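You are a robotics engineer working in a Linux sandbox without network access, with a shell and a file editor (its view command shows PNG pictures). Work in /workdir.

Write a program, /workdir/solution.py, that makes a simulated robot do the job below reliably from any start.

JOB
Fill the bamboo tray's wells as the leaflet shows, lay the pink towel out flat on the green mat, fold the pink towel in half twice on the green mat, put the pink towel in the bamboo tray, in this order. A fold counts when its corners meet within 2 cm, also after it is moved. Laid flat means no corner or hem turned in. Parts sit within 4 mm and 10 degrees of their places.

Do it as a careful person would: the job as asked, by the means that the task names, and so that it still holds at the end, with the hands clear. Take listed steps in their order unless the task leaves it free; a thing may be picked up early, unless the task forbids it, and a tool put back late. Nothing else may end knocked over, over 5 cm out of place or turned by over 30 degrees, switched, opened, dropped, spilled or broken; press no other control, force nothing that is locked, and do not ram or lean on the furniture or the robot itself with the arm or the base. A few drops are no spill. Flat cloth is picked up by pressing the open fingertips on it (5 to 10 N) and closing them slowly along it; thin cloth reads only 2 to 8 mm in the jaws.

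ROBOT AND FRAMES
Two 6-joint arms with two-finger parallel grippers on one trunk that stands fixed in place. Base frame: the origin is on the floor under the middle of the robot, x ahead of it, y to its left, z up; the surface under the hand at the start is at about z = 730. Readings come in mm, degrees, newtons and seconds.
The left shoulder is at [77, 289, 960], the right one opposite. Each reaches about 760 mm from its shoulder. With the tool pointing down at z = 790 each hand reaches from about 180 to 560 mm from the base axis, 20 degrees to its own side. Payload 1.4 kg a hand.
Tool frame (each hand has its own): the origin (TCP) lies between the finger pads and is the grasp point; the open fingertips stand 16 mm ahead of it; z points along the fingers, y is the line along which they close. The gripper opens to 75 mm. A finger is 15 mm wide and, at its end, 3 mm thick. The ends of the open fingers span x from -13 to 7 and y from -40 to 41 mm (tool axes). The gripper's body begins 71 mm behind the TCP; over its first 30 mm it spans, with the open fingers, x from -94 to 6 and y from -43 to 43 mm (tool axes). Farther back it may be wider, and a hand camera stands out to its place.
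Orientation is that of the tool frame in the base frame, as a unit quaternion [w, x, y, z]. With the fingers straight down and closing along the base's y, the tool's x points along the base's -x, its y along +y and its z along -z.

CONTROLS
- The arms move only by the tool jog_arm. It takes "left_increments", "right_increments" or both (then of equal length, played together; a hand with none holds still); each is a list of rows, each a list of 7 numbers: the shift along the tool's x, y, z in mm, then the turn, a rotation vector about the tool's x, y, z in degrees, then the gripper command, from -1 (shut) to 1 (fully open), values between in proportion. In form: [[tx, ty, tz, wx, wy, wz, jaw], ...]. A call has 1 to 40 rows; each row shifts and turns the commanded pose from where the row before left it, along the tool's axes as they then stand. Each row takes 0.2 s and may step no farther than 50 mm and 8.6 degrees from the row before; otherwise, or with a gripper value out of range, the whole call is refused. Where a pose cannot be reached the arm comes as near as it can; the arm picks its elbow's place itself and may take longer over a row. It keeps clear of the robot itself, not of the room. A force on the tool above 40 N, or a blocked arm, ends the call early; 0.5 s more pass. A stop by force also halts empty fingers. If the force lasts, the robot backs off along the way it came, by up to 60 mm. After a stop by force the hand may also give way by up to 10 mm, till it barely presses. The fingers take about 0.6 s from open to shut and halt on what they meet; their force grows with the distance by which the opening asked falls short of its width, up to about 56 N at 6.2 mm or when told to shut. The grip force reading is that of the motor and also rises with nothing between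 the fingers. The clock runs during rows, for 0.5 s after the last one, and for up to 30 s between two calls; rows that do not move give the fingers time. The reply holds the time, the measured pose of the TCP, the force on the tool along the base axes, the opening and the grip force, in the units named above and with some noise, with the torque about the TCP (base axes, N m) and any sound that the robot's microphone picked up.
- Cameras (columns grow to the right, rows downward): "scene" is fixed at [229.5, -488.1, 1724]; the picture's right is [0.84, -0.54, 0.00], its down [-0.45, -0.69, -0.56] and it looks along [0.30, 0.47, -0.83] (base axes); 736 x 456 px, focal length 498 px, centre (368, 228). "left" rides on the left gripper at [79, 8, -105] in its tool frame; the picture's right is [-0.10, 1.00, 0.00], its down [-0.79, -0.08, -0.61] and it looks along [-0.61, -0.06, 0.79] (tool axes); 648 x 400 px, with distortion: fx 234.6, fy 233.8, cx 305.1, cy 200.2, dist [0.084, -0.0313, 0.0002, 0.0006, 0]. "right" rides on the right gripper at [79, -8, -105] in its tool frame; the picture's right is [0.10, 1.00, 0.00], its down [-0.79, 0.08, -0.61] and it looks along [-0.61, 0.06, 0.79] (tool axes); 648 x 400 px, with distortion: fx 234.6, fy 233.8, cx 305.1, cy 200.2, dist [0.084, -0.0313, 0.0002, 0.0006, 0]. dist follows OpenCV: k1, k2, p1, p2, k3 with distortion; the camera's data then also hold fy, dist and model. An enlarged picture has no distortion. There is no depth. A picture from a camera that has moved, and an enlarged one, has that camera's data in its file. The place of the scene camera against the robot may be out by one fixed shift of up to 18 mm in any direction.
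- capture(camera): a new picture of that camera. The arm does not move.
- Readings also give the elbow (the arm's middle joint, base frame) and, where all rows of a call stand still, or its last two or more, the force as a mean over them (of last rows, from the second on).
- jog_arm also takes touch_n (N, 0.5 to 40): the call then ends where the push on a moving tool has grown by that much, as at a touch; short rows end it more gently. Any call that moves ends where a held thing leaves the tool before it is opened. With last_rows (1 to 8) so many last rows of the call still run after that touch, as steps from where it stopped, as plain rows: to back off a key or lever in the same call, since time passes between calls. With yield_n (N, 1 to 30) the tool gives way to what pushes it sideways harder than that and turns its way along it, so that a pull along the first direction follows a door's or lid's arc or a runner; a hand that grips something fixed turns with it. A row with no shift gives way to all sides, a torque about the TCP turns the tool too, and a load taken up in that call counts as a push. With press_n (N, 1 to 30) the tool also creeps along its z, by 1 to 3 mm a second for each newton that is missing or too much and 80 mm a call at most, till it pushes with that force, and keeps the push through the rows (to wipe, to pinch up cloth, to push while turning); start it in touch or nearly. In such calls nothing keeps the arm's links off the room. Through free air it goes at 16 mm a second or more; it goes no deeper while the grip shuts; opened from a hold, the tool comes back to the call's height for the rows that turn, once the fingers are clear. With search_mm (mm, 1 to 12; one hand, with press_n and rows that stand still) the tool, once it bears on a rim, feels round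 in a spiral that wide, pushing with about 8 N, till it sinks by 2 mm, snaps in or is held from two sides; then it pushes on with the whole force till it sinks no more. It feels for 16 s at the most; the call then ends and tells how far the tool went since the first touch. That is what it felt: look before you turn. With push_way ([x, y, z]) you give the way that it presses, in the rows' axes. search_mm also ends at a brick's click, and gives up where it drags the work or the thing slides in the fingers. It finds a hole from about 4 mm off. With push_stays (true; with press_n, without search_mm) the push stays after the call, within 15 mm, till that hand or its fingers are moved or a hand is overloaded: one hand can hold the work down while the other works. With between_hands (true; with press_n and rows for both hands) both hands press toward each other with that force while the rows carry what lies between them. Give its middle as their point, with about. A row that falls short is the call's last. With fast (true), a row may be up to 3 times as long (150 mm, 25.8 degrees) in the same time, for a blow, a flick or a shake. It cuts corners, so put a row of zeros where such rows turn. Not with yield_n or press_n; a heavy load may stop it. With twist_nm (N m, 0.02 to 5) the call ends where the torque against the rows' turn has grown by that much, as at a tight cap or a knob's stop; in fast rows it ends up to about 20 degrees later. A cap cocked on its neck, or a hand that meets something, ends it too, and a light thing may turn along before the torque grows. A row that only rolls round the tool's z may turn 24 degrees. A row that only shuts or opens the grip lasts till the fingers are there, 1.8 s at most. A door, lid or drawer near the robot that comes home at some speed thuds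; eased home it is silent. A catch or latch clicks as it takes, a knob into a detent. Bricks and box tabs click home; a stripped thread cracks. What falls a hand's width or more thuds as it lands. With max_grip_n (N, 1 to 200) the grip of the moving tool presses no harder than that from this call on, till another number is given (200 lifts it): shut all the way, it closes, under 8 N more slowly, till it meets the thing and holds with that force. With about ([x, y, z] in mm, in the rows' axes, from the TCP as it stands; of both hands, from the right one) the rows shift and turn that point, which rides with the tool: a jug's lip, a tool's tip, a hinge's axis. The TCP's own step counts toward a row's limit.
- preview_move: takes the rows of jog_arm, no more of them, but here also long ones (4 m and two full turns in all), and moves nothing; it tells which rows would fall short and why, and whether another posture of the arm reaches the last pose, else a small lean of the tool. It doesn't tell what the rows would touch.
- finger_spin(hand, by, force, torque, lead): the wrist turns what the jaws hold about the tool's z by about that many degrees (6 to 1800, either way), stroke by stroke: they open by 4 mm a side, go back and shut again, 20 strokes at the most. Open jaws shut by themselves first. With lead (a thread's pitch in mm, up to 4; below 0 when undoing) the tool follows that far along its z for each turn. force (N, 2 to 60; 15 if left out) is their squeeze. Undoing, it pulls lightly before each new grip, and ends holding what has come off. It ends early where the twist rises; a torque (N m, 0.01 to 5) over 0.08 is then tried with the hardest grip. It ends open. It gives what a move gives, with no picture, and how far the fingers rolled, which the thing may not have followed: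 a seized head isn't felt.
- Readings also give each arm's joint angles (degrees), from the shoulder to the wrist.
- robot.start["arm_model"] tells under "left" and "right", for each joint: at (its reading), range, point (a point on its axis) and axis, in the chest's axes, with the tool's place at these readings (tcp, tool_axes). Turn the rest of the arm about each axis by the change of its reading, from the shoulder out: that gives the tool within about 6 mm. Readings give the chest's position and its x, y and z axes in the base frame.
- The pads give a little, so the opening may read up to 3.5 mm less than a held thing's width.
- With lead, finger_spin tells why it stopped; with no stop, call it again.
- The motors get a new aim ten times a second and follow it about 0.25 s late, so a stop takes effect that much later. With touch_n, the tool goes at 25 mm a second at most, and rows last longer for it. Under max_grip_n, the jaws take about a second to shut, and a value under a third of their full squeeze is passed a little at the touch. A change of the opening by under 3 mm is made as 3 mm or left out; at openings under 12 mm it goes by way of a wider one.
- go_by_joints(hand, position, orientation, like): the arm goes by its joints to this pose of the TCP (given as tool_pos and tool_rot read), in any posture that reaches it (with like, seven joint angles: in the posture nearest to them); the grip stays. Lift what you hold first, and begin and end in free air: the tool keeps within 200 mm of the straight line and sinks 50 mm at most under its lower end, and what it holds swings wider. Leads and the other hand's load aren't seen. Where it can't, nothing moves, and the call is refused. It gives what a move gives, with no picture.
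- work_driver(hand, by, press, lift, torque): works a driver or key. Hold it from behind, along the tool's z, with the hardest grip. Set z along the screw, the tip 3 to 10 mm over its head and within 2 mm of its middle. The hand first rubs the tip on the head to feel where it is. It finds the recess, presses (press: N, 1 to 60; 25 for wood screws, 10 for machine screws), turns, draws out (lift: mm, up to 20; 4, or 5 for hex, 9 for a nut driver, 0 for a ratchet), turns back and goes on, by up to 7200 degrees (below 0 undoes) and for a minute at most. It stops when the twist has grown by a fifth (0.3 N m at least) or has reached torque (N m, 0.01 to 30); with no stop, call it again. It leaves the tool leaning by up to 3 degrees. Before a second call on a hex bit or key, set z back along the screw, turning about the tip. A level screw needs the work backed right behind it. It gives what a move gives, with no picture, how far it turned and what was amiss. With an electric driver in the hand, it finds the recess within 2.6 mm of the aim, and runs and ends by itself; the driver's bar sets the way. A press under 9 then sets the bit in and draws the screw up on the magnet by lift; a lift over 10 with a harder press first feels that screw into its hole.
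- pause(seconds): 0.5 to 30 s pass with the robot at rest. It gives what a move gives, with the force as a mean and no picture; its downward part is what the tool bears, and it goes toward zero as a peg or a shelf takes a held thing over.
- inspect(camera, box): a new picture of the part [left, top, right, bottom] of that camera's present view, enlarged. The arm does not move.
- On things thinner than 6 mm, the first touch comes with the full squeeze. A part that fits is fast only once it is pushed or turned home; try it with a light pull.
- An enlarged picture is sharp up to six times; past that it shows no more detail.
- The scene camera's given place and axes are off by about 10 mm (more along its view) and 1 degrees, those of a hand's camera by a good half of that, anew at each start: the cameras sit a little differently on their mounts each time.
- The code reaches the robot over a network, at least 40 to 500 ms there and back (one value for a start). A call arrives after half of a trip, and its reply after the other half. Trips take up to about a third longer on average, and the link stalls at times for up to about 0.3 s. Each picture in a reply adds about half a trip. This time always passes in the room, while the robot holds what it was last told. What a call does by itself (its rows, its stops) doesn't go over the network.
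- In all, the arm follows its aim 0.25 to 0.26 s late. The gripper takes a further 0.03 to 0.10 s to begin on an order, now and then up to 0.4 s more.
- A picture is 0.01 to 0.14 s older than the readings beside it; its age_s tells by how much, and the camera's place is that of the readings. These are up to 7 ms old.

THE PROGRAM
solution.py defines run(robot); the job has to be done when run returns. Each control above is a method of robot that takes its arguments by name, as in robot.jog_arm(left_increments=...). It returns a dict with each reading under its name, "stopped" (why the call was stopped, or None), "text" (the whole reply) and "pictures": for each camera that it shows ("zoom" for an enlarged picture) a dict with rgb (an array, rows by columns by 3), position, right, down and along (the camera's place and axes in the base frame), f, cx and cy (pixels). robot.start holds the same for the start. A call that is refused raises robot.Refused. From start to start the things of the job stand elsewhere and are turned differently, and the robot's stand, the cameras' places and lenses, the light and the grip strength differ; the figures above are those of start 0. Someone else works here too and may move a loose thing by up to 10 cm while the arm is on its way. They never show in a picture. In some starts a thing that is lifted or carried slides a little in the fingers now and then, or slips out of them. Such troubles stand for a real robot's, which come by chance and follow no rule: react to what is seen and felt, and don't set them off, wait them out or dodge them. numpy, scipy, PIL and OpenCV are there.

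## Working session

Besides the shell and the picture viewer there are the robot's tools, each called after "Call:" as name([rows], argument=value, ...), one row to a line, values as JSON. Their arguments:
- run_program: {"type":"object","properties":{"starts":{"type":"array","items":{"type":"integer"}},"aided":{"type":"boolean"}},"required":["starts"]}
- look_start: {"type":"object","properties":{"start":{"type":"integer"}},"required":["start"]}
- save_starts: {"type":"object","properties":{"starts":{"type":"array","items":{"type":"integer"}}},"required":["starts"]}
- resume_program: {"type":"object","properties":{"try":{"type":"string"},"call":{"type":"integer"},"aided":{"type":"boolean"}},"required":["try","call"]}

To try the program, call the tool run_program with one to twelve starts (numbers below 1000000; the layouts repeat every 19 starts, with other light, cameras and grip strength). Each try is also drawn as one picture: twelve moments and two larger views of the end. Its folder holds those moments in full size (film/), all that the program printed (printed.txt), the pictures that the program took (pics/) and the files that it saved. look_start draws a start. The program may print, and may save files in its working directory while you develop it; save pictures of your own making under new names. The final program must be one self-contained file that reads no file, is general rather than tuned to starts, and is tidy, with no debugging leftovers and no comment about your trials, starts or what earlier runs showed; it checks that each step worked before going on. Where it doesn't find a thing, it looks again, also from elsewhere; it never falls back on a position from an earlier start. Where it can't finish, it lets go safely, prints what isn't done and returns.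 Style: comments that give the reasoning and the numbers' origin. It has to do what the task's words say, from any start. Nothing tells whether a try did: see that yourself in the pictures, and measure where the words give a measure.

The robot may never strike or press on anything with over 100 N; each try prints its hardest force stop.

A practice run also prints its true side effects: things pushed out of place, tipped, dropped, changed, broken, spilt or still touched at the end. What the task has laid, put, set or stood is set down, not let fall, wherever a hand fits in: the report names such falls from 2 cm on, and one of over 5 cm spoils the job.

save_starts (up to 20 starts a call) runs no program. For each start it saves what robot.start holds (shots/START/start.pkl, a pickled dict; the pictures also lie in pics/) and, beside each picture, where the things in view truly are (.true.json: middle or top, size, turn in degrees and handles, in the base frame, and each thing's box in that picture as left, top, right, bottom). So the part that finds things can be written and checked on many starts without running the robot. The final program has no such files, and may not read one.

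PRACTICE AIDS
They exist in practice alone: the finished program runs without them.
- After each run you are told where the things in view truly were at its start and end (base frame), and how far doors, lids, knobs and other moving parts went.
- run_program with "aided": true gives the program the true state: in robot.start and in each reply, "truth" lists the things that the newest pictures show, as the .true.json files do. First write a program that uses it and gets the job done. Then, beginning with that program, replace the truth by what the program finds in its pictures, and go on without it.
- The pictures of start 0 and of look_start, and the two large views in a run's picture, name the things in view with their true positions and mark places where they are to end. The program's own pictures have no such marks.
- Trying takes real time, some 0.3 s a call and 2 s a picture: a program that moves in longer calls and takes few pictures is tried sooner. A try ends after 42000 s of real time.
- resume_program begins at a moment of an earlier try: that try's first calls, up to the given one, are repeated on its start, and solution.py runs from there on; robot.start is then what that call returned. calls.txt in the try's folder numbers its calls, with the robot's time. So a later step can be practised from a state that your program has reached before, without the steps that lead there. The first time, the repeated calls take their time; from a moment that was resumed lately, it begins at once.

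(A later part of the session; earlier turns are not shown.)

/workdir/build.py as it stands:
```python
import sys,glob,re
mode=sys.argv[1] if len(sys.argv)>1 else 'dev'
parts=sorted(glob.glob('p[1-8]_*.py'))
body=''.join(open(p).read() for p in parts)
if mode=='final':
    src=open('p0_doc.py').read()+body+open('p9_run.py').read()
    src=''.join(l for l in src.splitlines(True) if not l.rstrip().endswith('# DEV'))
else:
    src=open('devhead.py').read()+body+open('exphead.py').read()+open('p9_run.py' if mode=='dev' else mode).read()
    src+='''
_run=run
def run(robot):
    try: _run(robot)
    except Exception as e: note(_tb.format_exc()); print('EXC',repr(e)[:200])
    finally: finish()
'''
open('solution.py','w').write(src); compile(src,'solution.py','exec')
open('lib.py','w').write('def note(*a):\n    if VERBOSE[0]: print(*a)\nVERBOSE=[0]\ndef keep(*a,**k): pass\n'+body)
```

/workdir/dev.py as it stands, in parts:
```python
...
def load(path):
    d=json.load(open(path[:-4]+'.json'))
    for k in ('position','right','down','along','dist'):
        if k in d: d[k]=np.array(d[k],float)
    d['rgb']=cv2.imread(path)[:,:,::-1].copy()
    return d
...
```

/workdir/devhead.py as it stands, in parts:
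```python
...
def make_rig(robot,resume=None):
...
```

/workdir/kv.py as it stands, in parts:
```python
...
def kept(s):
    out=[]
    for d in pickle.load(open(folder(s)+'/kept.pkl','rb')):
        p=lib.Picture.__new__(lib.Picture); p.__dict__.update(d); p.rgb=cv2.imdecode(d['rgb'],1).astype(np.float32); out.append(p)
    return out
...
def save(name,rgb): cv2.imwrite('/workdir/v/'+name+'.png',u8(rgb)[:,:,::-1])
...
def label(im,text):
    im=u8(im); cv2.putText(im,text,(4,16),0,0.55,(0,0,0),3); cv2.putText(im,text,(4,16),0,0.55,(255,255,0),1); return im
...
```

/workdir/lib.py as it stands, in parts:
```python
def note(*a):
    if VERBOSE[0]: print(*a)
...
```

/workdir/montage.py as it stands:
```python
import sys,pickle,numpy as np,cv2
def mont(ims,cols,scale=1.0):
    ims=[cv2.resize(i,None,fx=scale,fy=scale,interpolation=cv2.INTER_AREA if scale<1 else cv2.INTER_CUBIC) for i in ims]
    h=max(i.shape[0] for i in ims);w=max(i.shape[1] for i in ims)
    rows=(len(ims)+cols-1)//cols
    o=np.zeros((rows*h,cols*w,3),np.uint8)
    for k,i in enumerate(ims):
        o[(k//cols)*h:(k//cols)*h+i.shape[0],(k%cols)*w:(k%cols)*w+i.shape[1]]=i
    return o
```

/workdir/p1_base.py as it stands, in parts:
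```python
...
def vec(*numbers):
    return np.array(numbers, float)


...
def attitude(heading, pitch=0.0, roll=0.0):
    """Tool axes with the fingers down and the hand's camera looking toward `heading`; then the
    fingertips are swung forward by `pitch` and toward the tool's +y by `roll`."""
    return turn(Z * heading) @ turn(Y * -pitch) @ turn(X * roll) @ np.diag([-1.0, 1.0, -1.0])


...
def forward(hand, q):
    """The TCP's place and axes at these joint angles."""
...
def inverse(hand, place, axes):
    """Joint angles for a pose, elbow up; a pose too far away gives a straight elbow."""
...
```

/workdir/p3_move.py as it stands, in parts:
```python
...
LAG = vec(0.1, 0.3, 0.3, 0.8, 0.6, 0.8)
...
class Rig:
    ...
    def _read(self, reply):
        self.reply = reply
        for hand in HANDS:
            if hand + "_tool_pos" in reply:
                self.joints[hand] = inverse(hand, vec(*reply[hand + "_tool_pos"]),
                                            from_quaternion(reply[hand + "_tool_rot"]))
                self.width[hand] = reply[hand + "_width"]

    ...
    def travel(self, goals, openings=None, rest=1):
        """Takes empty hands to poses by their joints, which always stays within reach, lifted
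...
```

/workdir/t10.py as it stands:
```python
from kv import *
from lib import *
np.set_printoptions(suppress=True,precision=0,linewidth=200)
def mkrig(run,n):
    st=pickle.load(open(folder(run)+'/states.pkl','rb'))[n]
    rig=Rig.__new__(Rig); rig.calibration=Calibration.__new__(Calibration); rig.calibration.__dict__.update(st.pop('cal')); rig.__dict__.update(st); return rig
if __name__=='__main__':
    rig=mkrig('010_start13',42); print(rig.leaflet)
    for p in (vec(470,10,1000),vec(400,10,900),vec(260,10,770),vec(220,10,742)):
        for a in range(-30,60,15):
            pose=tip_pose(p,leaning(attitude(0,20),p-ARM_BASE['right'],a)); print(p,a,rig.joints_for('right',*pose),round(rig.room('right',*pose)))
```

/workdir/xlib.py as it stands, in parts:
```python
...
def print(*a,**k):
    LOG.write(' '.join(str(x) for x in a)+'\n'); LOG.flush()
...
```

```bash
cd /workdir; for s in 6 8 13 28; do echo == $s; ./lg _start$s 'SPOTERR|plan|top|centre|HELD|slide|seated|DONE|Error|Trouble|real time' 170 | head -40; done | head -90
```

```text
== 6
    survey(rig); fill_wells(rig); note('DONE')
    feet = find_parts(rig, seated)
    raise Trouble("the tray cannot be made out")
<run_path>.Trouble: the tray cannot be made out
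#32 46s real time 54.8
== 8
#22 33s SPOTERR [([5, -1], 0.57), ([0, 4], 0.32), ([5, -1], 0.6), ([-8, 4], 0.51), ([0, 2], 0.5)]
#22 33s plan base coat right 11.4 5.0 0
#24 37s SPOTERR [([2, 1], 0.52)]
#25 37s top [-0.8  1.3 74.5] 161.4 0.74518144
#28 41s centre [ 0.1 -0.1 74.5] 0.8248182 [26 64 83] [ 5.7 -1.5  5. ]
#32 48s HELD gripped w 15.6 foot in tool [-6.8  0.1 65.3] vs well  F [3.2, 1.4, 0.3]
#37 55s slide [ 3.4 -1.8  0. ] -2.2 0.79676914
#38 58s HELD over 9 w 15.6 foot in tool [-7.   0.1 63.1] vs well [-1.4  0.  24.1] F [5.3, 0.8, -1.1]
#40 60s HELD over 5 w 15.6 foot in tool [-7.   0.1 63.1] vs well [ 0.6  1.2 20.8] F [-2.2, 0.2, 0.1]
#41 62s HELD over 2.5 w 15.6 foot in tool [-7.   0.1 63.1] vs well [-0.1  0.4 19.2] F [-6.1, -0.5, -0.1]
#43 66s HELD pressed w 15.6 foot in tool [-7.   0.1 63.1] vs well [-3.3 -2.1  2.1] F [-0.6, 0.4, 0.5]
#48 73s seated? 0 [-1.1  1.5  0. ] 0.47651
#48 73s SPOTERR [([-1, 1], 1.0), ([0, 2], 0.39), ([4, -1], 0.6), ([-6, 4], 0.55), ([2, 2], 0.49)]
#48 73s plan colour coat right -18.6 5.0 0
#50 78s SPOTERR [([-3, 1], 0.33)]
#51 78s top [-0.4  0.5 74.5] 161.4 0.95987266
#54 83s centre [-0.1  0.5 74.5] 0.91078424 [10 40 48] [ 3.9 -5.7  3.3]
#58 89s HELD gripped w 15.6 foot in tool [-2.2  0.7 65.9] vs well  F [2.7, 2.2, -0.1]
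#63 96s slide [ 0.5 -0.8  0. ] -0.5 1.0830586
#64 100s HELD over 9 w 15.6 foot in tool [-2.2  0.7 65.9] vs well [ 1. -1. 25.] F [0.5, -0.5, 0.8]
#66 101s HELD over 5 w 15.6 foot in tool [-2.2  0.7 65.9] vs well [-0.4 -0.  21.1] F [-1.9, -0.2, 0.7]
#67 103s HELD over 2.5 w 15.6 foot in tool [-2.2  0.7 65.9] vs well [-0.1 -0.4 17.5] F [-1.6, -1.2, -0.4]
#69 108s HELD pressed w 15.6 foot in tool [-2.2  0.7 65.9] vs well [-1.7 -0.2  1.1] F [-0.2, 0.6, 0.7]
#74 114s seated? 0 [-1.2  1.5  0. ] 0.43092734
#74 114s seated? 1 [-0.4  1.8  0. ] 0.6963818
#74 114s SPOTERR [([-1, 1], 1.0), ([-1, 0], 1.0), ([5, -1], 0.59), ([-6, 4], 0.53), ([0, 2], 0.5)]
#74 114s plan gloss coat right 11.5 30.0 0
#76 119s SPOTERR [([3, 0], 0.44)]
#77 119s top [-0.5 -0.4 74.5] 161.5 0.8602317
#80 124s centre [-0.2 -0.1 74.5] 0.71091247 [39 23  0] [-3.1 -0.8  1.4]
#84 130s HELD gripped w 15.6 foot in tool [20.1  0.7 61.1] vs well  F [4.4, 2.9, 0.3]
#89 138s slide [-6.9 -4.2  0. ] 2.3 0.67859817
#90 141s HELD over 9 w 15.6 foot in tool [21.2  0.8 63.1] vs well [-0.8  0.9 25. ] F [-0.5, 0.8, 1.2]
#92 142s HELD over 5 w 15.6 foot in tool [21.2  0.8 63.1] vs well [-0.3  1.3 21. ] F [-0.5, -0.6, 0.9]
#93 145s HELD over 2.5 w 15.6 foot in tool [21.2  0.8 63.1] vs well [ 1.   0.7 16.7] F [-1.0, -1.4, 1.1]
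#95 149s HELD pressed w 15.6 foot in tool [21.2  0.8 63.1] vs well [ 0.1  1.  12.6] F [-1.5, -0.9, 4.3]
#96 166s HELD searched w 15.6 foot in tool [21.2  0.8 63.1] vs well [-8.8 -1.9 10.9] F [3.2, 0.8, 6.6]
#100 170s slide [9.5 7.4 0. ] -3.7 0.55725425
#101 174s HELD over 9 w 15.6 foot in tool [19.5  0.7 59.9] vs well [11.   6.  19.8] F [0.9, 0.2, 0.5]
#103 175s HELD over 5 w 15.6 foot in tool [19.5  0.7 59.9] vs well [ 2.5  1.8 19. ] F [-0.3, -0.2, 0.4]
== 13
#22 21s SPOTERR [([7, -2], 0.36), ([-2, 2], 0.32), ([-1, -1], 0.51), ([-8, -4], 0.51), ([-2, -1], 0.54)]
#22 21s plan base coat right 14.5 5.0 0
#24 24s SPOTERR [([0, 0], 0.48)]
#25 24s top [-1.1  0.1 74.5] -90.5 0.7082032
#28 27s centre [-0.5 -0.4 74.5] 0.758323 [44 47 29] [ 0.  -0.5  1. ]
#30 31s HELD gripped w 15.7 foot in tool [ 9.5  0.7 64.4] vs well  F [0.8, 1.0, 3.0]
#35 37s slide [6.7 1.6 0. ] -7.2 0.8332675
#36 39s HELD over 9 w 15.7 foot in tool [ 8.9  0.7 57.2] vs well [ 0.1  1.8 25.2] F [-0.7, 0.4, 0.9]
#38 40s HELD over 5 w 15.7 foot in tool [ 8.9  0.7 57.2] vs well [ 2.2  1.5 23.8] F [1.9, 0.7, 9.7]
#39 42s HELD over 2.5 w 15.7 foot in tool [ 8.9  0.7 57.2] vs well [ 1.4  0.6 22.5] F [-2.3, -0.8, 13.6]
#41 46s HELD pressed w 15.4 foot in tool [ 8.9  0.7 57.2] vs well [ 0.8  1.1 24.1] F [-4.2, -0.6, 3.2]
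#42 63s HELD searched w 15.4 foot in tool [ 8.9  0.7 57.2] vs well [ 5.2  1.4 24.2] F [3.1, 4.0, 9.1]
#46 66s slide [0.6 0.9 0. ] -0.9 0.79157686
#47 68s HELD over 9 w 15.4 foot in tool [ 8.9  0.7 57.2] vs well [ 1.  -0.1 24.5] F [-4.0, -0.7, -0.1]
#49 69s HELD over 5 w 15.4 foot in tool [ 8.9  0.7 57.2] vs well [ 1.3  0.1 24.4] F [-1.8, -1.1, 8.6]
#50 70s HELD over 2.5 w 15.7 foot in tool [ 8.9  0.7 57.2] vs well [ 2.3 -0.6 23. ] F [1.1, 0.1, 18.3]
#52 75s HELD pressed w 15.7 foot in tool [ 8.9  0.7 57.2] vs well [  4.8 -21.4  14.2] F [-5.0, -0.7, 3.3]
#53 92s HELD searched w 15.7 foot in tool [ 8.9  0.7 57.2] vs well [  6.  -22.2  13.3] F [0.0, 1.7, 11.3]
#57 95s slide [-9.9 -2.2  0. ] 11.0 0.8416614
#58 97s HELD over 9 w 15.7 foot in tool [ 9.9  0.7 68.2] vs well [ 0.2  5.5 23.1] F [0.0, -1.1, -1.3]
#60 98s HELD over 5 w 15.7 foot in tool [ 9.9  0.7 68.2] vs well [ 0.9  3.5 22.7] F [0.4, 0.1, 0.3]
#61 100s HELD over 2.5 w 15.7 foot in tool [ 9.9  0.7 68.2] vs well [ 2.2 -0.5 17.6] F [-3.6, -0.3, 0.8]
#63 103s HELD pressed w 15.7 foot in tool [ 9.9  0.7 68.2] vs well [-0.2  2.   7.8] F [1.7, -0.7, 4.1]
#64 121s HELD searched w 15.7 foot in tool [ 9.9  0.7 68.2] vs well [-1.9  1.8  6.2] F [-3.2, -4.4, 6.3]
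#69 127s seated? 0 [-0.2  0.8  0. ] 0.3459096
#69 127s SPOTERR [([15, 4], 1.0), ([-2, 2], 0.3), ([1, 1], 0.52), ([-8, -4], 0.52), ([0, -1], 0.54)]
#72 131s seated? 0 [-4.8  0.8  0. ] 0.37427768
#72 131s SPOTERR [([-8, -2], 0.3), ([-2, 4], 0.31), ([1, -1], 0.53), ([-8, 0], 0.41), ([0, 1], 0.57)]
#72 131s plan base coat right 14.4 5.0 0
#74 136s SPOTERR [([-18, -4], 0.48)]
#75 136s top [ 1.6 -2.2 74.5] -90.6 0.5354318
#78 139s centre [-2.5 -1.8 74.5] 0.4216541 [49 37 70] [-6.   4.4 -0.2]
#81 143s HELD gripped w 0.0 foot in tool [11.8  0.5 67.2] vs well  F [-2.4, -0.4, -0.7]
#85 150s SPOTERR [([-22, -6], 0.53), ([2, 6], 0.28), ([4, -1], 0.36), ([-3, 2], 0.21), ([1, -1], 0.43)]
#85 150s plan base coat right 14.4 5.0 0
#87 154s SPOTERR [([-18, -4], 0.49)]
#88 154s top [ 1.  -2.8 74.5] -90.6 0.5202743
#91 157s centre [-2.7 -1.6 74.5] 0.44062197 [48 36 77] [-4.3  2.4  1.3]
#95 162s HELD gripped w 0.0 foot in tool [ 9.9  0.6 65.8] vs well  F [3.2, 1.7, -0.3]
#99 169s SPOTERR [([-50, -14], 0.6), ([-2, 0], 0.31), ([-2, 1], 0.52), ([-9, -2], 0.5), ([-1, -1], 0.54)]
== 28
#22 26s SPOTERR [([123, 140], 0.49), ([-2, 2], 0.39), ([-1, 4], 0.32), ([-8, 4], 0.47), ([0, 6], 0.47)]
```

```bash
cd /workdir; python3 - <<'E'
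from kv import *
ims=[]
for r,n in(('035_start8',5),('035_start13',3),('035_start28',7)):
    K=[p for p in kept(r) if p.tag=='held'][:n+1]
    ims+=[label(cv2.resize(p.rgb,(450,310),interpolation=cv2.INTER_AREA),f'{r[9:]} #{p.n}') for p in K][:n]
save('a',mont(ims,4))
E
./lg 035_start28 'plan|centre|gripped|slide|pressed|searched' 150 | head -40; ./lg 035_start13 jog 190 | sed -n 5,14p
```

```text
#22 26s plan base coat right 15.0 5.0 0
#28 32s centre [ 1.1  0.1 74.5] 1.1770008 [53 26  2] [ 0.2 -1.1 -0.5]
#32 36s HELD gripped w 15.6 foot in tool [ 1.2  0.3 66.2] vs well  F [-2.2, -0.6, -0.3]
#37 42s slide [-9.8 -3.   0. ] 11.0 0.72442687
#43 50s HELD pressed w 15.6 foot in tool [ 2.2  0.3 77.1] vs well [-0.2 -1.1  1.6] F [-0.6, 0.0, 0.2]
#48 56s plan colour coat right -0.0 5.0 0
#54 63s centre [ 0.1  0.4 74.5] 1.2147875 [44 37  6] [-8.8 -0.7  1.9]
#58 67s HELD gripped w 15.6 foot in tool [ 1.3  0.4 67.3] vs well  F [0.2, 0.1, -0.5]
#63 73s slide [-2.1 -0.9  0. ] 2.1 0.85828537
#69 81s HELD pressed w 15.6 foot in tool [ 1.4  0.4 69.3] vs well [-1.2  1.7  1.3] F [0.0, -0.6, 1.0]
#77 92s plan colour coat right -0.0 5.0 0
#83 100s centre [-0.5  0.1 74.5] 0.9500629 [18 23 50] [-8.9  0.9 -2. ]
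#87 105s HELD gripped w 15.7 foot in tool [-0.6  0.6 67.2] vs well  F [4.7, 0.3, -0.1]
#92 111s slide [-1.9 -0.3  0. ] 1.8 0.96401817
#98 118s HELD pressed w 15.7 foot in tool [-0.4  0.6 69. ] vs well [-0.3  1.2  3.3] F [-0.5, -1.0, 0.0]
#106 129s plan gloss coat right -0.0 5.0 0
#112 137s centre [-3.   0.1 74.5] 0.9811653 [41 24  0] [-8.5  1.6  4.1]
#116 142s HELD gripped w 15.7 foot in tool [ 1.   0.3 67.3] vs well  F [0.6, -0.5, 0.9]
#121 148s slide [ 0.8 -0.1  0. ] -0.7 0.8525346
#127 156s HELD pressed w 15.6 foot in tool [ 1.   0.3 67.3] vs well [-0.4  4.7 13.2] F [-5.3, 0.4, 3.9]
#128 173s HELD searched w 15.6 foot in tool [ 1.   0.3 67.3] vs well [-1.6  2.8 11.7] F [-3.3, -1.1, 8.7]
#132 176s slide [-0.1 -0.1  0. ] 0.1 0.8063809
#138 184s HELD pressed w 15.6 foot in tool [ 1.   0.3 67.3] vs well [-0.7  0.   1.4] F [-1.7, 0.4, 0.4]
#146 195s plan base coat right -0.1 5.0 0
#152 203s centre [-1.9  0.2 74.5] 0.6201136 [26 17 44] [-8.9  2.1 -0. ]
#156 208s HELD gripped w 15.6 foot in tool [-3.6  0.4 71.8] vs well  F [-5.3, -1.5, -0.8]
#161 214s slide [-1.5 -0.9  0. ] 1.5 0.6263263
#167 221s HELD pressed w 15.5 foot in tool [-3.4  0.4 73.3] vs well [-0.5  0.3  1.7] F [0.1, 0.6, 0.2]
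#172 227s plan colour coat right 0.1 5.0 0
#178 233s centre [-1.1  0.1 74.5] 0.9292129 [20 28 39] [-4.  -0.4  2.3]
#182 238s HELD gripped w 15.6 foot in tool [-2.1  0.3 66.7] vs well  F [0.6, 0.2, -0.1]
#187 244s slide [-1.1 -0.2  0. ] 1.0 1.0282949
#193 251s HELD pressed w 15.6 foot in tool [-2.1  0.3 66.7] vs well [-0.3  1.1  4.2] F [-0.8, 0.6, 1.8]
#201 262s plan base coat right 0.1 5.0 0
#207 270s centre [-1.2  0.2 74.5] 0.65306187 [26 17 42] [-9.   0.8 -0.6]
#211 274s HELD gripped w 15.5 foot in tool [-2.3  0.3 66.1] vs well  F [-0.8, -0.3, 0.7]
#216 281s slide [ 0.1 -0.8  0. ] -0.1 0.72352254
#222 288s HELD pressed w 15.5 foot in tool [-2.3  0.3 66.1] vs well [0.1 0.4 2.3] F [-0.4, 0.0, 0.6]
#230 299s plan base coat right -0.0 5.0 0
#236 307s centre [-2.7  0.6 74.5] 0.5555384 [26 17 40] [-6.9  0.5  0.9]
#21 21s   jog 9  l [243.9, 403.2, 978.3] F[1.6, 1.2, 2.3] w74.9 g0.1 r [194.2, -278.0, 1025.0] F[0.8, -1.1, 0.7] w74.9 g0.1 
#23 24s   jog 11  l [247.3, 402.6, 978.1] F[0.1, 0.5, -1.0] w74.9 g0.0 r [384.9, -306.8, 849.5] F[-2.9, 0.1, 0.0] w41.0 g0.0 
#26 27s   jog 7  r [381.5, -306.3, 798.7] F[-1.4, -0.4, 1.5] w41.0 g0.1 
#29 31s   jog 3 {'max_grip_n': 25} r [381.3, -306.2, 798.0] F[0.8, 1.0, 3.0] w15.7 g27.5 
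#31 32s   jog 4  r [386.4, -305.4, 809.1] F[0.3, 0.3, -2.4] w15.7 g26.7 
#32 35s   jog 9  r [441.7, -175.5, 829.3] F[-2.4, -2.0, 0.1] w15.7 g27.1 
#33 37s   jog 8  r [490.6, -177.0, 831.1] F[-6.0, -0.9, 0.3] w15.7 g27.3 
#36 39s   jog 5  r [491.2, -174.8, 820.8] F[-0.7, 0.4, 0.9] w15.7 g27.1 
#37 40s   jog 3  r [490.2, -175.2, 818.5] F[1.9, 0.7, 9.7] w15.7 g27.1 
#39 42s   jog 4  r [489.3, -174.4, 817.3] F[-2.3, -0.8, 13.6] w15.7 g27.5 
```

View /workdir/v/a.png

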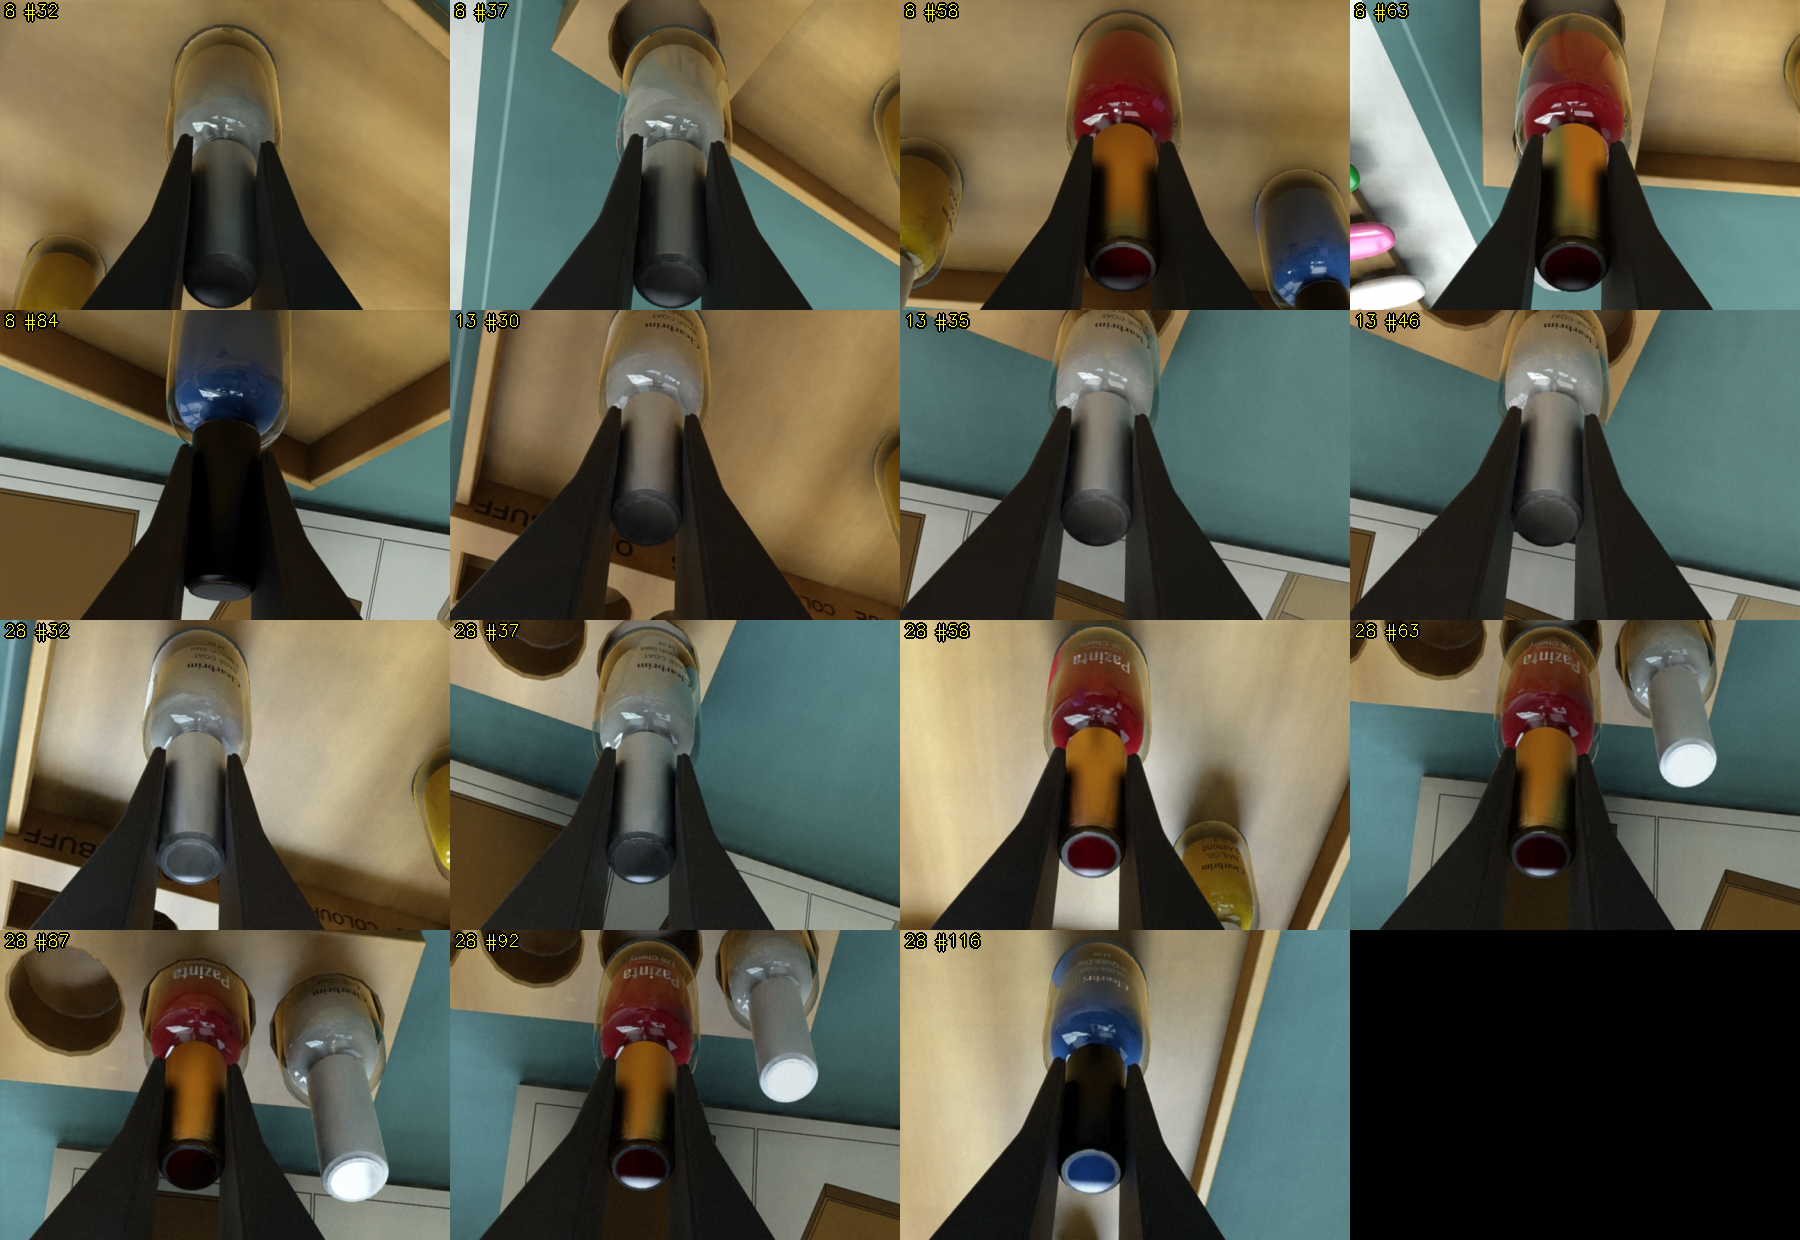

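```bash
cd /workdir; head -c 700 runs/035_start28/calls.txt; echo; ./lg 035_start28 jog 150 | sed -n 18,34p; python3 - <<'E'
from t10 import *
np.set_printoptions(precision=1,suppress=True)
for r in ('035_start28','035_start13','035_start8'):
    S=pickle.load(open(f'runs/{r}/states.pkl','rb')); last=None; D=[];E=[]
    for n in sorted(S):
        q=S[n]['joints']['right']
        if last is not None and abs(q-last).max()>3 and n<125: D.append(q-last); E.append(S[n]['aim']['right']-q)
        last=q
    D=np.array(D);E=np.array(E)
    print(r,[ (round(np.mean(E[D[:,j]>3,j]),2),round(np.mean(E[D[:,j]<-3,j]),2)) for j in range(6)], E.std(0))
E
```

```text
1 3.1 s jog_arm
2 3.2 s capture
3 3.3 s inspect
4 3.4 s capture
5 3.6 s inspect
6 6.6 s jog_arm
7 6.7 s capture
8 6.8 s inspect
9 7.0 s capture
10 7.1 s inspect
11 11.2 s jog_arm
12 11.3 s capture
13 11.4 s inspect
14 11.6 s capture
15 11.8 s inspect
16 14.7 s jog_arm
17 14.7 s capture
18 14.9 s inspect
19 15.0 s capture
20 15.1 s inspect
21 25.5 s jog_arm
22 25.6 s capture
23 29.1 s jog_arm
24 29.2 s capture
25 29.4 s inspect
26 32.0 s jog_arm
27 32.1 s capture
28 32.3 s inspect
29 33.2 s jog_arm
30 34.0 s jog_arm
31 36.0 s jog_arm
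32 36.0 s inspect
33 37.6 s jog_arm
34 40.0 s jog_arm
35 42.2 s jog_arm
36 42.3 s capture
37 42.5 s inspect
38 44.2 s jog_arm
39 45.6 s jog_arm
40 45.6 s capture
#43 50s   jog 8 {'press_n': 3, 'push_way': [0.085, 0.001, 0.996]} r [531.5, -223.7, 820.7] F[-0.6, 0.0, 0.2] w15.6 g21.9 
#44 52s   jog 2  r [532.6, -224.6, 819.4] F[-4.8, -0.3, 0.4] w26.6 g0.0 
#45 53s   jog 5  r [534.8, -224.4, 853.4] F[4.6, 0.6, 0.6] w26.6 g0.0 
#46 56s   jog 12  l [262.8, 414.7, 981.3] F[1.0, -0.2, 0.7] w75.0 g0.0 r [350.2, -253.2, 948.7] F[2.5, 0.7, 0.6] w75.0 g0.1 
#49 60s   jog 10  l [262.8, 414.9, 980.7] F[-1.5, -1.8, -0.7] w75.0 g0.0 r [375.7, -305.3, 852.2] F[-2.8, -0.2, 1.1] w41.2 g0.0 
#52 63s   jog 7  r [376.8, -305.3, 801.4] F[1.5, -0.2, 1.2] w41.2 g0.0 
#55 64s   jog 3  r [370.1, -304.1, 800.0] F[1.4, 1.0, -0.5] w41.2 g0.0 
#56 65s   jog 1  r [368.5, -304.3, 801.6] F[-1.0, 0.3, -0.8] w41.2 g0.1 
#57 67s   jog 3 {'max_grip_n': 25} r [367.4, -304.7, 802.2] F[0.2, 0.1, -0.5] w15.6 g21.0 
#59 69s   jog 4  r [369.4, -304.2, 813.5] F[0.7, -0.2, -1.9] w15.6 g21.2 
#60 71s   jog 9  r [487.6, -265.9, 839.8] F[-3.8, 0.1, 0.2] w15.6 g21.0 
#61 73s   jog 7  r [534.2, -266.1, 840.7] F[-6.1, -0.6, -0.5] w15.6 g21.7 
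#64 75s   jog 4  r [536.8, -266.2, 834.4] F[1.4, 1.7, -0.1] w15.6 g20.6 
#65 76s   jog 3  r [534.3, -266.9, 830.4] F[-0.6, -0.4, -1.6] w15.6 g21.3 
#67 78s   jog 2  r [536.3, -265.1, 830.8] F[-4.9, -1.4, -1.2] w15.6 g21.0 
#68 79s   jog 5  r [535.6, -265.3, 821.1] F[1.0, -0.1, 0.3] w15.6 g21.4 
#69 81s   jog 8 {'press_n': 3, 'push_way': [0.093, -0.003, 0.996]} r [535.3, -264.6, 811.8] F[0.0, -0.6, 1.0] w15.6 g21.3 
035_start28 [(np.float64(-0.07), np.float64(-0.01)), (np.float64(2.54), np.float64(-0.1)), (np.float64(-0.04), np.float64(6.81)), (np.float64(1.83), np.float64(0.43)), (np.float64(0.74), np.float64(-0.3)), (np.float64(0.16), np.float64(-0.38))] [ 1.1 17.6 18.9  3.7  2.8 13.7]
035_start13 [(np.float64(-0.29), np.float64(0.15)), (np.float64(1.02), np.float64(-19.62)), (np.float64(-0.1), np.float64(9.57)), (np.float64(9.66), np.float64(-0.07)), (np.float64(0.99), np.float64(0.2)), (np.float64(0.19), np.float64(-0.63))] [ 5.5 23.4 14.6  8.4  2.4  9.8]
035_start8 [(np.float64(0.21), np.float64(-1.51)), (np.float64(-1.18), np.float64(-4.64)), (np.float64(0.85), np.float64(1.06)), (np.float64(8.86), np.float64(-0.41)), (np.float64(0.43), np.float64(-0.9)), (np.float64(0.46), np.float64(-2.14))] [10.9  8.1  5.5 11.6  3.2 11.7]
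```

```bash
cd /workdir; python3 - <<'E'
from t10 import *
np.set_printoptions(precision=1,suppress=True,linewidth=200)
for r in ('035_start28','035_start13','035_start8'):
    S=pickle.load(open(f'runs/{r}/states.pkl','rb')); print(r)
    for n in sorted(S)[:-1]:
        if not (43<=n<=69 if r.endswith('28') else 20<=n<=33): continue
        q0=S[n]['joints']['right']; q=S[n+1]['joints']['right']
        if abs(q-q0).max()>0.05: print(n+1,'moved',q-q0,'aim-q',S[n]['aim']['right']-q)
E
```

```text
035_start28
44 moved [-0.2  0.3 -0.3 -0.  -0.1  0.1] aim-q [ 0.  -0.5 -0.2  1.5  0.   0.2]
45 moved [-0.  -1.  -5.9  6.8 -0.  -0.1] aim-q [ 0.1 -1.2  0.   1.4  0.   0.3]
46 moved [ -1.3 -55.9  58.4  -7.8   9.2  50.3] aim-q [-0.1  0.2 -1.6  2.2  0.6  0.5]
49 moved [ -9.3  18.4   2.  -16.   -9.  -45.8] aim-q [-0.2  0.1  0.3  0.8 -0.1 -0.6]
52 moved [  0.1   6.8   4.3 -10.8   0.1   0.2] aim-q [-0.2 -0.2  0.8  0.7  0.1  0.4]
55 moved [ 0.1 -0.   0.5  0.8 -0.1  0.5] aim-q [-0.1 -0.7  0.6  1.5  0.2  0.2]
56 moved [ 0.  -0.5  0.3  0.2  0.1  0. ] aim-q [-0.1 -0.4  0.3  1.8  0.3 -0.6]
57 moved [-0.1 -0.1 -0.   0.3 -0.  -0.2] aim-q [-0.1 -0.3  0.3  1.1  0.3 -0.4]
59 moved [ 0.2 -1.4 -1.2  2.4  0.1  0. ] aim-q [-0.3 -0.8  0.3  1.2  0.2 -0.6]
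60 moved [  5.   19.6 -37.8  17.2  -0.1   5.2] aim-q [0.2 0.7 0.1 1.2 0.6 0.5]
61 moved [ -0.3  12.4 -22.2  10.5   0.2  -0.4] aim-q [ 0.   0.1  0.9  0.4  0.8 -0.4]
64 moved [ 0.2  0.3  1.  -1.9  0.5 -0.1] aim-q [ 0.  -0.   0.6  0.   0.8 -0.5]
65 moved [ 0.  -0.1  1.  -0.6  0.2 -0.2] aim-q [-0.   0.2  0.2  0.3  0.6 -0.4]
67 moved [ 0.1  0.3 -0.6  0.1 -0.2  0. ] aim-q [-0.   0.3  0.2  0.4 -0.2  0.2]
68 moved [-0.1  0.7  0.9 -1.3 -0.3  0.1] aim-q [ 0.1  0.1  0.5 -0.  -0.   0.2]
69 moved [ 0.   0.6  1.  -1.5 -0.2  0. ] aim-q [ 0.1 -0.5 -0.6  1.5  0.2  0.2]
70 moved [ 0.1  0.3 -0.6 -0.1  0.1  0.1] aim-q [-0.  -0.9  0.1  1.5  0.1  0.1]
035_start13
21 moved [  2.  -43.   11.4  26.5   1.7   5.9] aim-q [-0.1 -0.1  0.2  0.5  0.4  0.5]
23 moved [ -9.2  55.8  -8.3 -36.4  -1.6 -16. ] aim-q [-0.1  0.3 -0.3 -0.4 -0.4 -0.6]
26 moved [ -0.    5.5   5.4 -10.6  -0.2   0.1] aim-q [-0.1  0.2  0.  -0.4 -0.4  0.6]
29 moved [ 0.  -0.   0.2 -0.3 -0.   0. ] aim-q [-0.1  0.3 -0.2 -0.1 -0.4  0.5]
31 moved [ 0.1 -0.3 -2.7  3.3  0.1  0.1] aim-q [ 0.2 -0.1 -0.4  0.7 -0.   0.7]
32 moved [ 17.4  12.2 -25.3  12.8   1.2  17.2] aim-q [ 0.2  0.3 -0.3  0.7  0.7  1. ]
33 moved [ -1.7  10.8 -19.4   8.7   0.5  -1.7] aim-q [ 0.   0.1  0.   0.4  0.4 -0.6]
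035_start8
21 moved [ 34.6   8.9 -34.6  28.4  16.9  50.6] aim-q [-0.   0.9 -1.4  0.9  0.5  0.3]
23 moved [-16.5  24.3   5.1 -24.9 -12.2 -39.3] aim-q [-0.2 -0.6  2.3 -1.4 -0.2 -0.8]
26 moved [  0.1   3.2   8.2 -10.2  -0.    0.1] aim-q [-0.3  0.1 -0.7 -0.6  0.1  0.2]
29 moved [ 0.2 -0.  -1.1  0.8  0.1  0. ] aim-q [-0.1 -0.3 -0.4 -0.2  0.3  0.3]
30 moved [ 0.  -0.2  0.5 -0.2  0.1  0. ] aim-q [-0.2 -0.4 -0.5 -0.6  0.3  0.4]
31 moved [-0.  -0.1  0.4 -0.4 -0.1  0.1] aim-q [-0.1 -0.3 -0.8 -0.1  0.4  0.3]
33 moved [ 0.3 -1.9  1.   2.1 -0.   0.3] aim-q [-0.  -0.6 -0.1 -0.1  0.4  0.3]
34 moved [-14.6  17.9 -38.   19.3  -0.7 -14.5] aim-q [ 0.   0.7 -1.5  1.  -0.5 -0.8]
```

```bash
cd /workdir; cat > t20.py <<'E'
from t10 import *
import re
np.set_printoptions(precision=2,suppress=True,linewidth=200)
for r in ('035_start28','035_start13','035_start8'):
    S=pickle.load(open(f'runs/{r}/states.pkl','rb')); print(r)
    log={int(l.split()[0][1:]):l for l in open(f'runs/{r}/log.txt') if ' jog ' in l}
    prev=None; side=np.zeros(6); out={j:{} for j in range(6)}
    for n in sorted(S)[1:-1]:
        if n+1 not in log or ' r [' not in log[n+1]: continue
        q0=S[n]['joints']['right']; q=S[n+1]['joints']['right']; a0=S[n-1]['aim']['right']; a=S[n]['aim']['right']
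        dc=a-(q0+np.clip(a0-q0,-1.8*LAG,1.8*LAG)); dq=q-q0
        F=float(re.search(r'r \[.*?\] F\[.*?,.*?,(.*?)\]',log[n+1]).group(1))
        free='press' not in log[n+1] and abs(F)<5 and 'grip' not in log[n+1]
        new=np.where(abs(dq)>0.45,np.sign(dq),0)
        if free and abs(dq).max()<13:
            for j in range(6):
                if side[j] and new[j]: out[j].setdefault('same' if side[j]==new[j] else 'rev',[]).append((dc[j]-dq[j])*new[j])
        side=new*free
    for j in range(6): print(j,{k:(len(v),round(float(np.mean(v)),2),round(float(np.std(v)),2)) for k,v in out[j].items()})
E
python3 t20.py
```

```text
035_start28
0 {}
1 {'same': (19, -0.14, 0.25), 'rev': (5, 0.39, 0.25)}
2 {'rev': (39, 0.03, 0.52), 'same': (37, -0.15, 0.49)}
3 {'same': (39, -0.1, 0.42), 'rev': (20, 0.61, 0.35)}
4 {'same': (1, 0.16, 0.0)}
5 {}
035_start13
0 {'same': (1, -0.16, 0.0)}
1 {'same': (6, -0.07, 0.1), 'rev': (4, 0.59, 0.06)}
2 {'rev': (11, 0.26, 0.23), 'same': (4, -0.14, 0.09)}
3 {'same': (8, 0.06, 0.17), 'rev': (4, 0.92, 0.32)}
4 {'same': (3, -0.21, 0.37)}
5 {'rev': (2, 0.97, 0.11), 'same': (1, 0.01, 0.0)}
035_start8
0 {'same': (5, 0.02, 0.11), 'rev': (1, 0.33, 0.0)}
1 {'same': (13, 0.09, 0.33), 'rev': (4, 0.55, 0.39)}
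2 {'same': (10, -0.27, 0.52), 'rev': (10, 0.09, 0.39)}
3 {'same': (16, -0.04, 0.48), 'rev': (7, 0.86, 0.37)}
4 {'same': (3, -0.05, 0.16)}
5 {'same': (4, -0.18, 0.19), 'rev': (1, 1.11, 0.0)}
```

```bash
cd /workdir; cat > exp.py <<'E'
def run(robot):
    np.set_printoptions(precision=2)
    rig=make_rig(robot); h='right'
    ax=attitude(0,5); rig.travel({h:(vec(400,-300,920),ax)},rest=2)
    cmd=[forward(h,rig.aim[h])]
    def step(d,n=1,still=0):
        P,A=cmd[0]; d=vec(*d)
        rig._read(rig.robot.jog_arm(right_increments=[[*map(float,d@A/n),0,0,0,1]]*n+[[0,0,0,0,0,0,1]]*still)); cmd[0]=(P+d,A)
        note('STEP',d,n,'cmd-q',inverse(h,*cmd[0])-rig.joints[h],'pos err',forward(h,rig.joints[h])[0]-cmd[0][0],'F',rig.reply['right_ft_force'])
    for k in range(2): step((0,0,0))
    step((0,0,-50),4)
    for k in range(3): step((0,0,0))
    for s in (1,-1):
        for k in range(5): step((2*s,0,0))
        step((0,0,0))
    step((100,0,0),5); step((0,0,0)); step((0,0,0))
    for k in range(5): step((0,0,-3))
    step((0,0,0))
    for s in (1,-1):
        for k in range(4): step((0,1.5*s,0))
    step((0,0,40),8); step((0,0,0)); step((0,0,-40),8); step((0,0,0)); step((0,0,0),1,10)
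E
python3 build.py exp.py
```

```text
(no output)
```

Call:
run_program(starts=[28])

```text
start 28: the program ran to its end; ended at 41 s after 41 calls; force stops 0; side effects: none; picture: runs/036_start28/film.png
truly, at the start (base frame, mm): base coat bottle middle [435.0, -355.0, 772.0], turned -90.0 degrees; colour coat bottle middle [370.0, -305.0, 772.0], turned -90.0 degrees; gloss coat bottle middle [305.0, -255.0, 772.0], turned -90.0 degrees; nail oil bottle middle [440.0, -255.0, 772.0], turned -90.0 degrees; sanding block middle [300.0, -353.0, 772.0], turned -90.0 degrees; pink towel middle [430.0, 200.0, 755.0], its own corners [[479.0, 296.0, 733.0], [383.0, 202.0, 733.0], [327.0, 128.0, 733.0], [563.0, 257.0, 733.0]], 27% lying open; green mat top [510.0, 15.0, 730.0], turned 90.0 degrees; bamboo tray top [373.0, -305.0, 735.0], turned -90.0 degrees; swatch stick middle [474.0, -518.0, 748.0], turned 89.0 degrees; swatch stick middle [508.0, -518.0, 748.0], turned 90.0 degrees; bamboo tray middle [400.0, -305.0, 743.0], turned -90.0 degrees; swatch stick middle [541.0, -518.0, 748.0], turned 91.0 degrees; stick rest middle [560.0, -520.0, 737.0], turned -90.0 degrees; swatch stick middle [579.0, -518.0, 748.0], turned 89.0 degrees; swatch stick middle [613.0, -518.0, 748.0], turned 90.0 degrees
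truly, at the end (base frame, mm): base coat bottle middle [435.0, -355.0, 772.0], turned -90.0 degrees; colour coat bottle middle [370.0, -305.0, 772.0], turned -90.0 degrees; gloss coat bottle middle [305.0, -255.0, 772.0], turned -90.0 degrees; nail oil bottle middle [440.0, -255.0, 772.0], turned -90.0 degrees; sanding block middle [300.0, -353.0, 772.0], turned -90.0 degrees; pink towel middle [430.0, 200.0, 755.0], its own corners [[479.0, 296.0, 733.0], [383.0, 202.0, 733.0], [327.0, 128.0, 733.0], [563.0, 257.0, 733.0]], 27% lying open; green mat top [510.0, 15.0, 730.0], turned 90.0 degrees; bamboo tray top [373.0, -305.0, 735.0], turned -90.0 degrees; bamboo tray middle [400.0, -305.0, 743.0], turned -90.0 degrees; swatch stick middle [508.0, -518.0, 748.0], turned 90.0 degrees; swatch stick middle [474.0, -518.0, 748.0], turned 89.0 degrees; swatch stick middle [541.0, -518.0, 748.0], turned 91.0 degrees; swatch stick middle [579.0, -518.0, 748.0], turned 89.0 degrees; swatch stick middle [613.0, -518.0, 748.0], turned 90.0 degrees; stick rest middle [560.0, -520.0, 737.0], turned -90.0 degrees; swatch stick middle [646.0, -518.0, 748.0], turned 91.0 degrees
```

```bash
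cd /workdir; ./lg _start28 'STEP|Error' 170 | sed 's/  */ /g; s/STEP//'
```

```text
#2 4s  [0. 0. 0.] 1 cmd-q [-0.02 0.19 -0.05 -0.43 0.05 0.44] pos err [-1.92 -0.07 1.04] F [-4.1, -0.8, -0.4]
#3 4s  [0. 0. 0.] 1 cmd-q [-0.02 0.19 -0.05 -0.43 0.05 0.44] pos err [-1.92 -0.07 1.04] F [-1.6, -0.3, -1.0]
#4 6s  [ 0. 0. -50.] 4 cmd-q [-0.04 0.31 0.26 -1.09 0.05 0.42] pos err [-2.62 0.03 3.14] F [-0.6, -0.2, 0.3]
#5 7s  [0. 0. 0.] 1 cmd-q [ 0.02 0.27 0.15 -0.47 0.17 0.47] pos err [-0.72 0.03 2.24] F [-0.6, 0.2, 0.8]
#6 7s  [0. 0. 0.] 1 cmd-q [ 0.02 0.29 0.12 -0.46 0.17 0.47] pos err [-0.82 0.03 2.24] F [-1.2, -0.3, 1.2]
#7 8s  [0. 0. 0.] 1 cmd-q [ 0.03 0.28 0.11 -0.44 0.16 0.37] pos err [-0.82 0.03 2.14] F [-1.7, -0.3, 1.1]
#8 9s  [2. 0. 0.] 1 cmd-q [ 0.02 0.16 -0.05 -0.28 0.17 0.47] pos err [-1.22 0.03 0.84] F [-2.4, 0.2, -0.2]
#9 10s  [2. 0. 0.] 1 cmd-q [ 0.04 0.23 -0.03 -0.14 0.05 0.38] pos err [-0.42 -0.37 1.24] F [-2.8, -0.2, 0.2]
#10 10s  [2. 0. 0.] 1 cmd-q [ 0.02 0.26 -0.24 0.15 0.05 0.37] pos err [-0.32 -0.27 0.54] F [-3.6, -0.5, -0.2]
#11 11s  [2. 0. 0.] 1 cmd-q [ 0.01 0.14 -0.04 0.31 0.05 0.47] pos err [ 1.28 -0.27 0.54] F [-3.4, -0.2, -0.5]
#12 12s  [2. 0. 0.] 1 cmd-q [ 0.04 0.31 -0.13 0.22 0.05 0.5 ] pos err [ 0.68 -0.47 1.24] F [-4.4, -0.2, 0.0]
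#13 13s  [0. 0. 0.] 1 cmd-q [ 0.05 0.2 -0.06 0.26 0.05 0.51] pos err [ 1.08 -0.57 0.84] F [-3.5, 0.3, -0.3]
#14 14s  [-2. 0. 0.] 1 cmd-q [ 0.1 -0.34 0.56 -0.17 0.05 0.44] pos err [ 1.98 -0.77 0.24] F [0.8, -0.5, 0.1]
#15 14s  [-2. 0. 0.] 1 cmd-q [ 0.04 -0.38 0.25 -0.27 0.05 0.5 ] pos err [-0.32 -0.47 -1.16] F [3.4, 0.0, -0.5]
#16 15s  [-2. 0. 0.] 1 cmd-q [ 0.06 -0.37 0.38 -0.41 0.06 0.52] pos err [-0.12 -0.57 -0.56] F [5.0, -0.7, -0.6]
#17 16s  [-2. 0. 0.] 1 cmd-q [ 0.03 -0.49 0.48 -0.62 0.17 0.49] pos err [-0.62 -0.07 -0.76] F [3.5, 0.2, 0.1]
#18 17s  [-2. 0. 0.] 1 cmd-q [ 0.09 -0.54 0.4 -0.49 0.17 0.55] pos err [-0.62 -0.47 -1.36] F [3.2, -0.4, -0.1]
#19 18s  [0. 0. 0.] 1 cmd-q [ 0.09 -0.56 0.43 -0.5 0.17 0.55] pos err [-0.52 -0.47 -1.36] F [4.2, -0.2, -0.1]
#20 19s  [100. 0. 0.] 5 cmd-q [ 0.05 0.34 -0.49 1.59 0.04 0.28] pos err [ 4.98 -0.47 0.04] F [-4.5, -0.1, 0.0]
#21 20s  [0. 0. 0.] 1 cmd-q [ 0.03 0.14 -0.13 0.27 0.05 0.37] pos err [ 0.78 -0.37 0.44] F [-3.6, -0.3, -0.8]
#22 21s  [0. 0. 0.] 1 cmd-q [ 0.03 0.14 -0.13 0.27 0.05 0.37] pos err [ 0.78 -0.37 0.44] F [-3.5, 1.1, -0.3]
#23 22s  [ 0. 0. -3.] 1 cmd-q [ 0.03 0.15 0.23 -0.32 0.16 0.37] pos err [-0.02 -0.07 2.14] F [-0.8, -0.1, 1.2]
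#24 22s  [ 0. 0. -3.] 1 cmd-q [-0.01 0.21 0.08 -0.46 0.04 0.34] pos err [-1.22 -0.07 2.04] F [-0.1, 0.2, 0.8]
#25 23s  [ 0. 0. -3.] 1 cmd-q [-0.04 0.06 0.45 -0.56 0.04 0.3 ] pos err [-0.12 0.23 2.44] F [-0.3, -0.5, 2.1]
#26 24s  [ 0. 0. -3.] 1 cmd-q [-0.06 0.08 0.49 -0.62 0.04 0.29] pos err [-0.12 0.33 2.74] F [-1.2, -0.1, 1.7]
#27 25s  [ 0. 0. -3.] 1 cmd-q [-0.06 0.2 0.28 -0.65 0.04 0.29] pos err [-1.02 0.33 2.84] F [-0.3, 0.2, 0.5]
#28 26s  [0. 0. 0.] 1 cmd-q [-0.03 0.25 0.04 -0.35 0.16 0.31] pos err [-0.82 0.43 2.14] F [-1.6, 0.3, 0.5]
#29 26s  [0. 1.5 0. ] 1 cmd-q [ 0.04 0.28 -0.03 -0.31 0.05 0.5 ] pos err [-0.92 -0.57 2.04] F [0.0, -0.7, 0.6]
#30 27s  [0. 1.5 0. ] 1 cmd-q [ 0.09 0.1 0.19 -0.46 0.05 0.43] pos err [-0.82 -0.87 1.64] F [-4.4, -0.3, -0.8]
#31 28s  [0. 1.5 0. ] 1 cmd-q [ 0.17 0.07 0.22 -0.46 0.06 0.52] pos err [-0.72 -1.57 1.54] F [-4.4, -0.3, 0.4]
#32 29s  [0. 1.5 0. ] 1 cmd-q [ 0.19 0.12 0.12 -0.41 0.06 0.53] pos err [-0.92 -1.67 1.54] F [-3.1, -1.3, 0.5]
#33 30s  [ 0. -1.5 0. ] 1 cmd-q [ 0. 0.12 0.11 -0.4 0.05 0.35] pos err [-0.92 -0.17 1.44] F [-3.6, -0.1, -0.1]
#34 30s  [ 0. -1.5 0. ] 1 cmd-q [ 0.03 0.03 0.23 -0.42 0.04 0.15] pos err [-0.62 -0.27 1.24] F [-4.3, 0.5, 0.0]
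#35 31s  [ 0. -1.5 0. ] 1 cmd-q [-0.04 0.12 0.16 -0.33 0.03 0.08] pos err [-0.42 0.33 1.64] F [-3.9, 1.1, 0.3]
#36 32s  [ 0. -1.5 0. ] 1 cmd-q [-0.05 0.06 0.24 -0.36 0.02 -0.16] pos err [-0.22 0.53 1.54] F [0.5, 1.4, 1.3]
#37 34s  [ 0. 0. 40.] 8 cmd-q [ 0.08 -0.33 -0.07 0.35 0.02 -0.14] pos err [ 0.78 -0.47 -2.86] F [-0.5, 0.5, -1.3]
#38 35s  [0. 0. 0.] 1 cmd-q [ 0.12 -0.32 0.04 0.11 0.03 -0.11] pos err [ 0.28 -0.77 -2.26] F [0.1, 0.2, -1.9]
#39 37s  [ 0. 0. -40.] 8 cmd-q [ 0.05 0.06 0.48 -0.82 0.02 -0.18] pos err [-1.02 -0.17 2.64] F [-0.3, 0.1, 0.4]
#40 38s  [0. 0. 0.] 1 cmd-q [ 0.06 0.16 0.28 -0.49 0.02 -0.17] pos err [-0.42 -0.27 2.44] F [-0.1, -0.3, 1.4]
#41 41s  [0. 0. 0.] 1 cmd-q [ 0.06 0.07 0.38 -0.62 0.02 -0.17] pos err [-0.62 -0.27 2.24] F [0.3, -0.2, 1.3]
```

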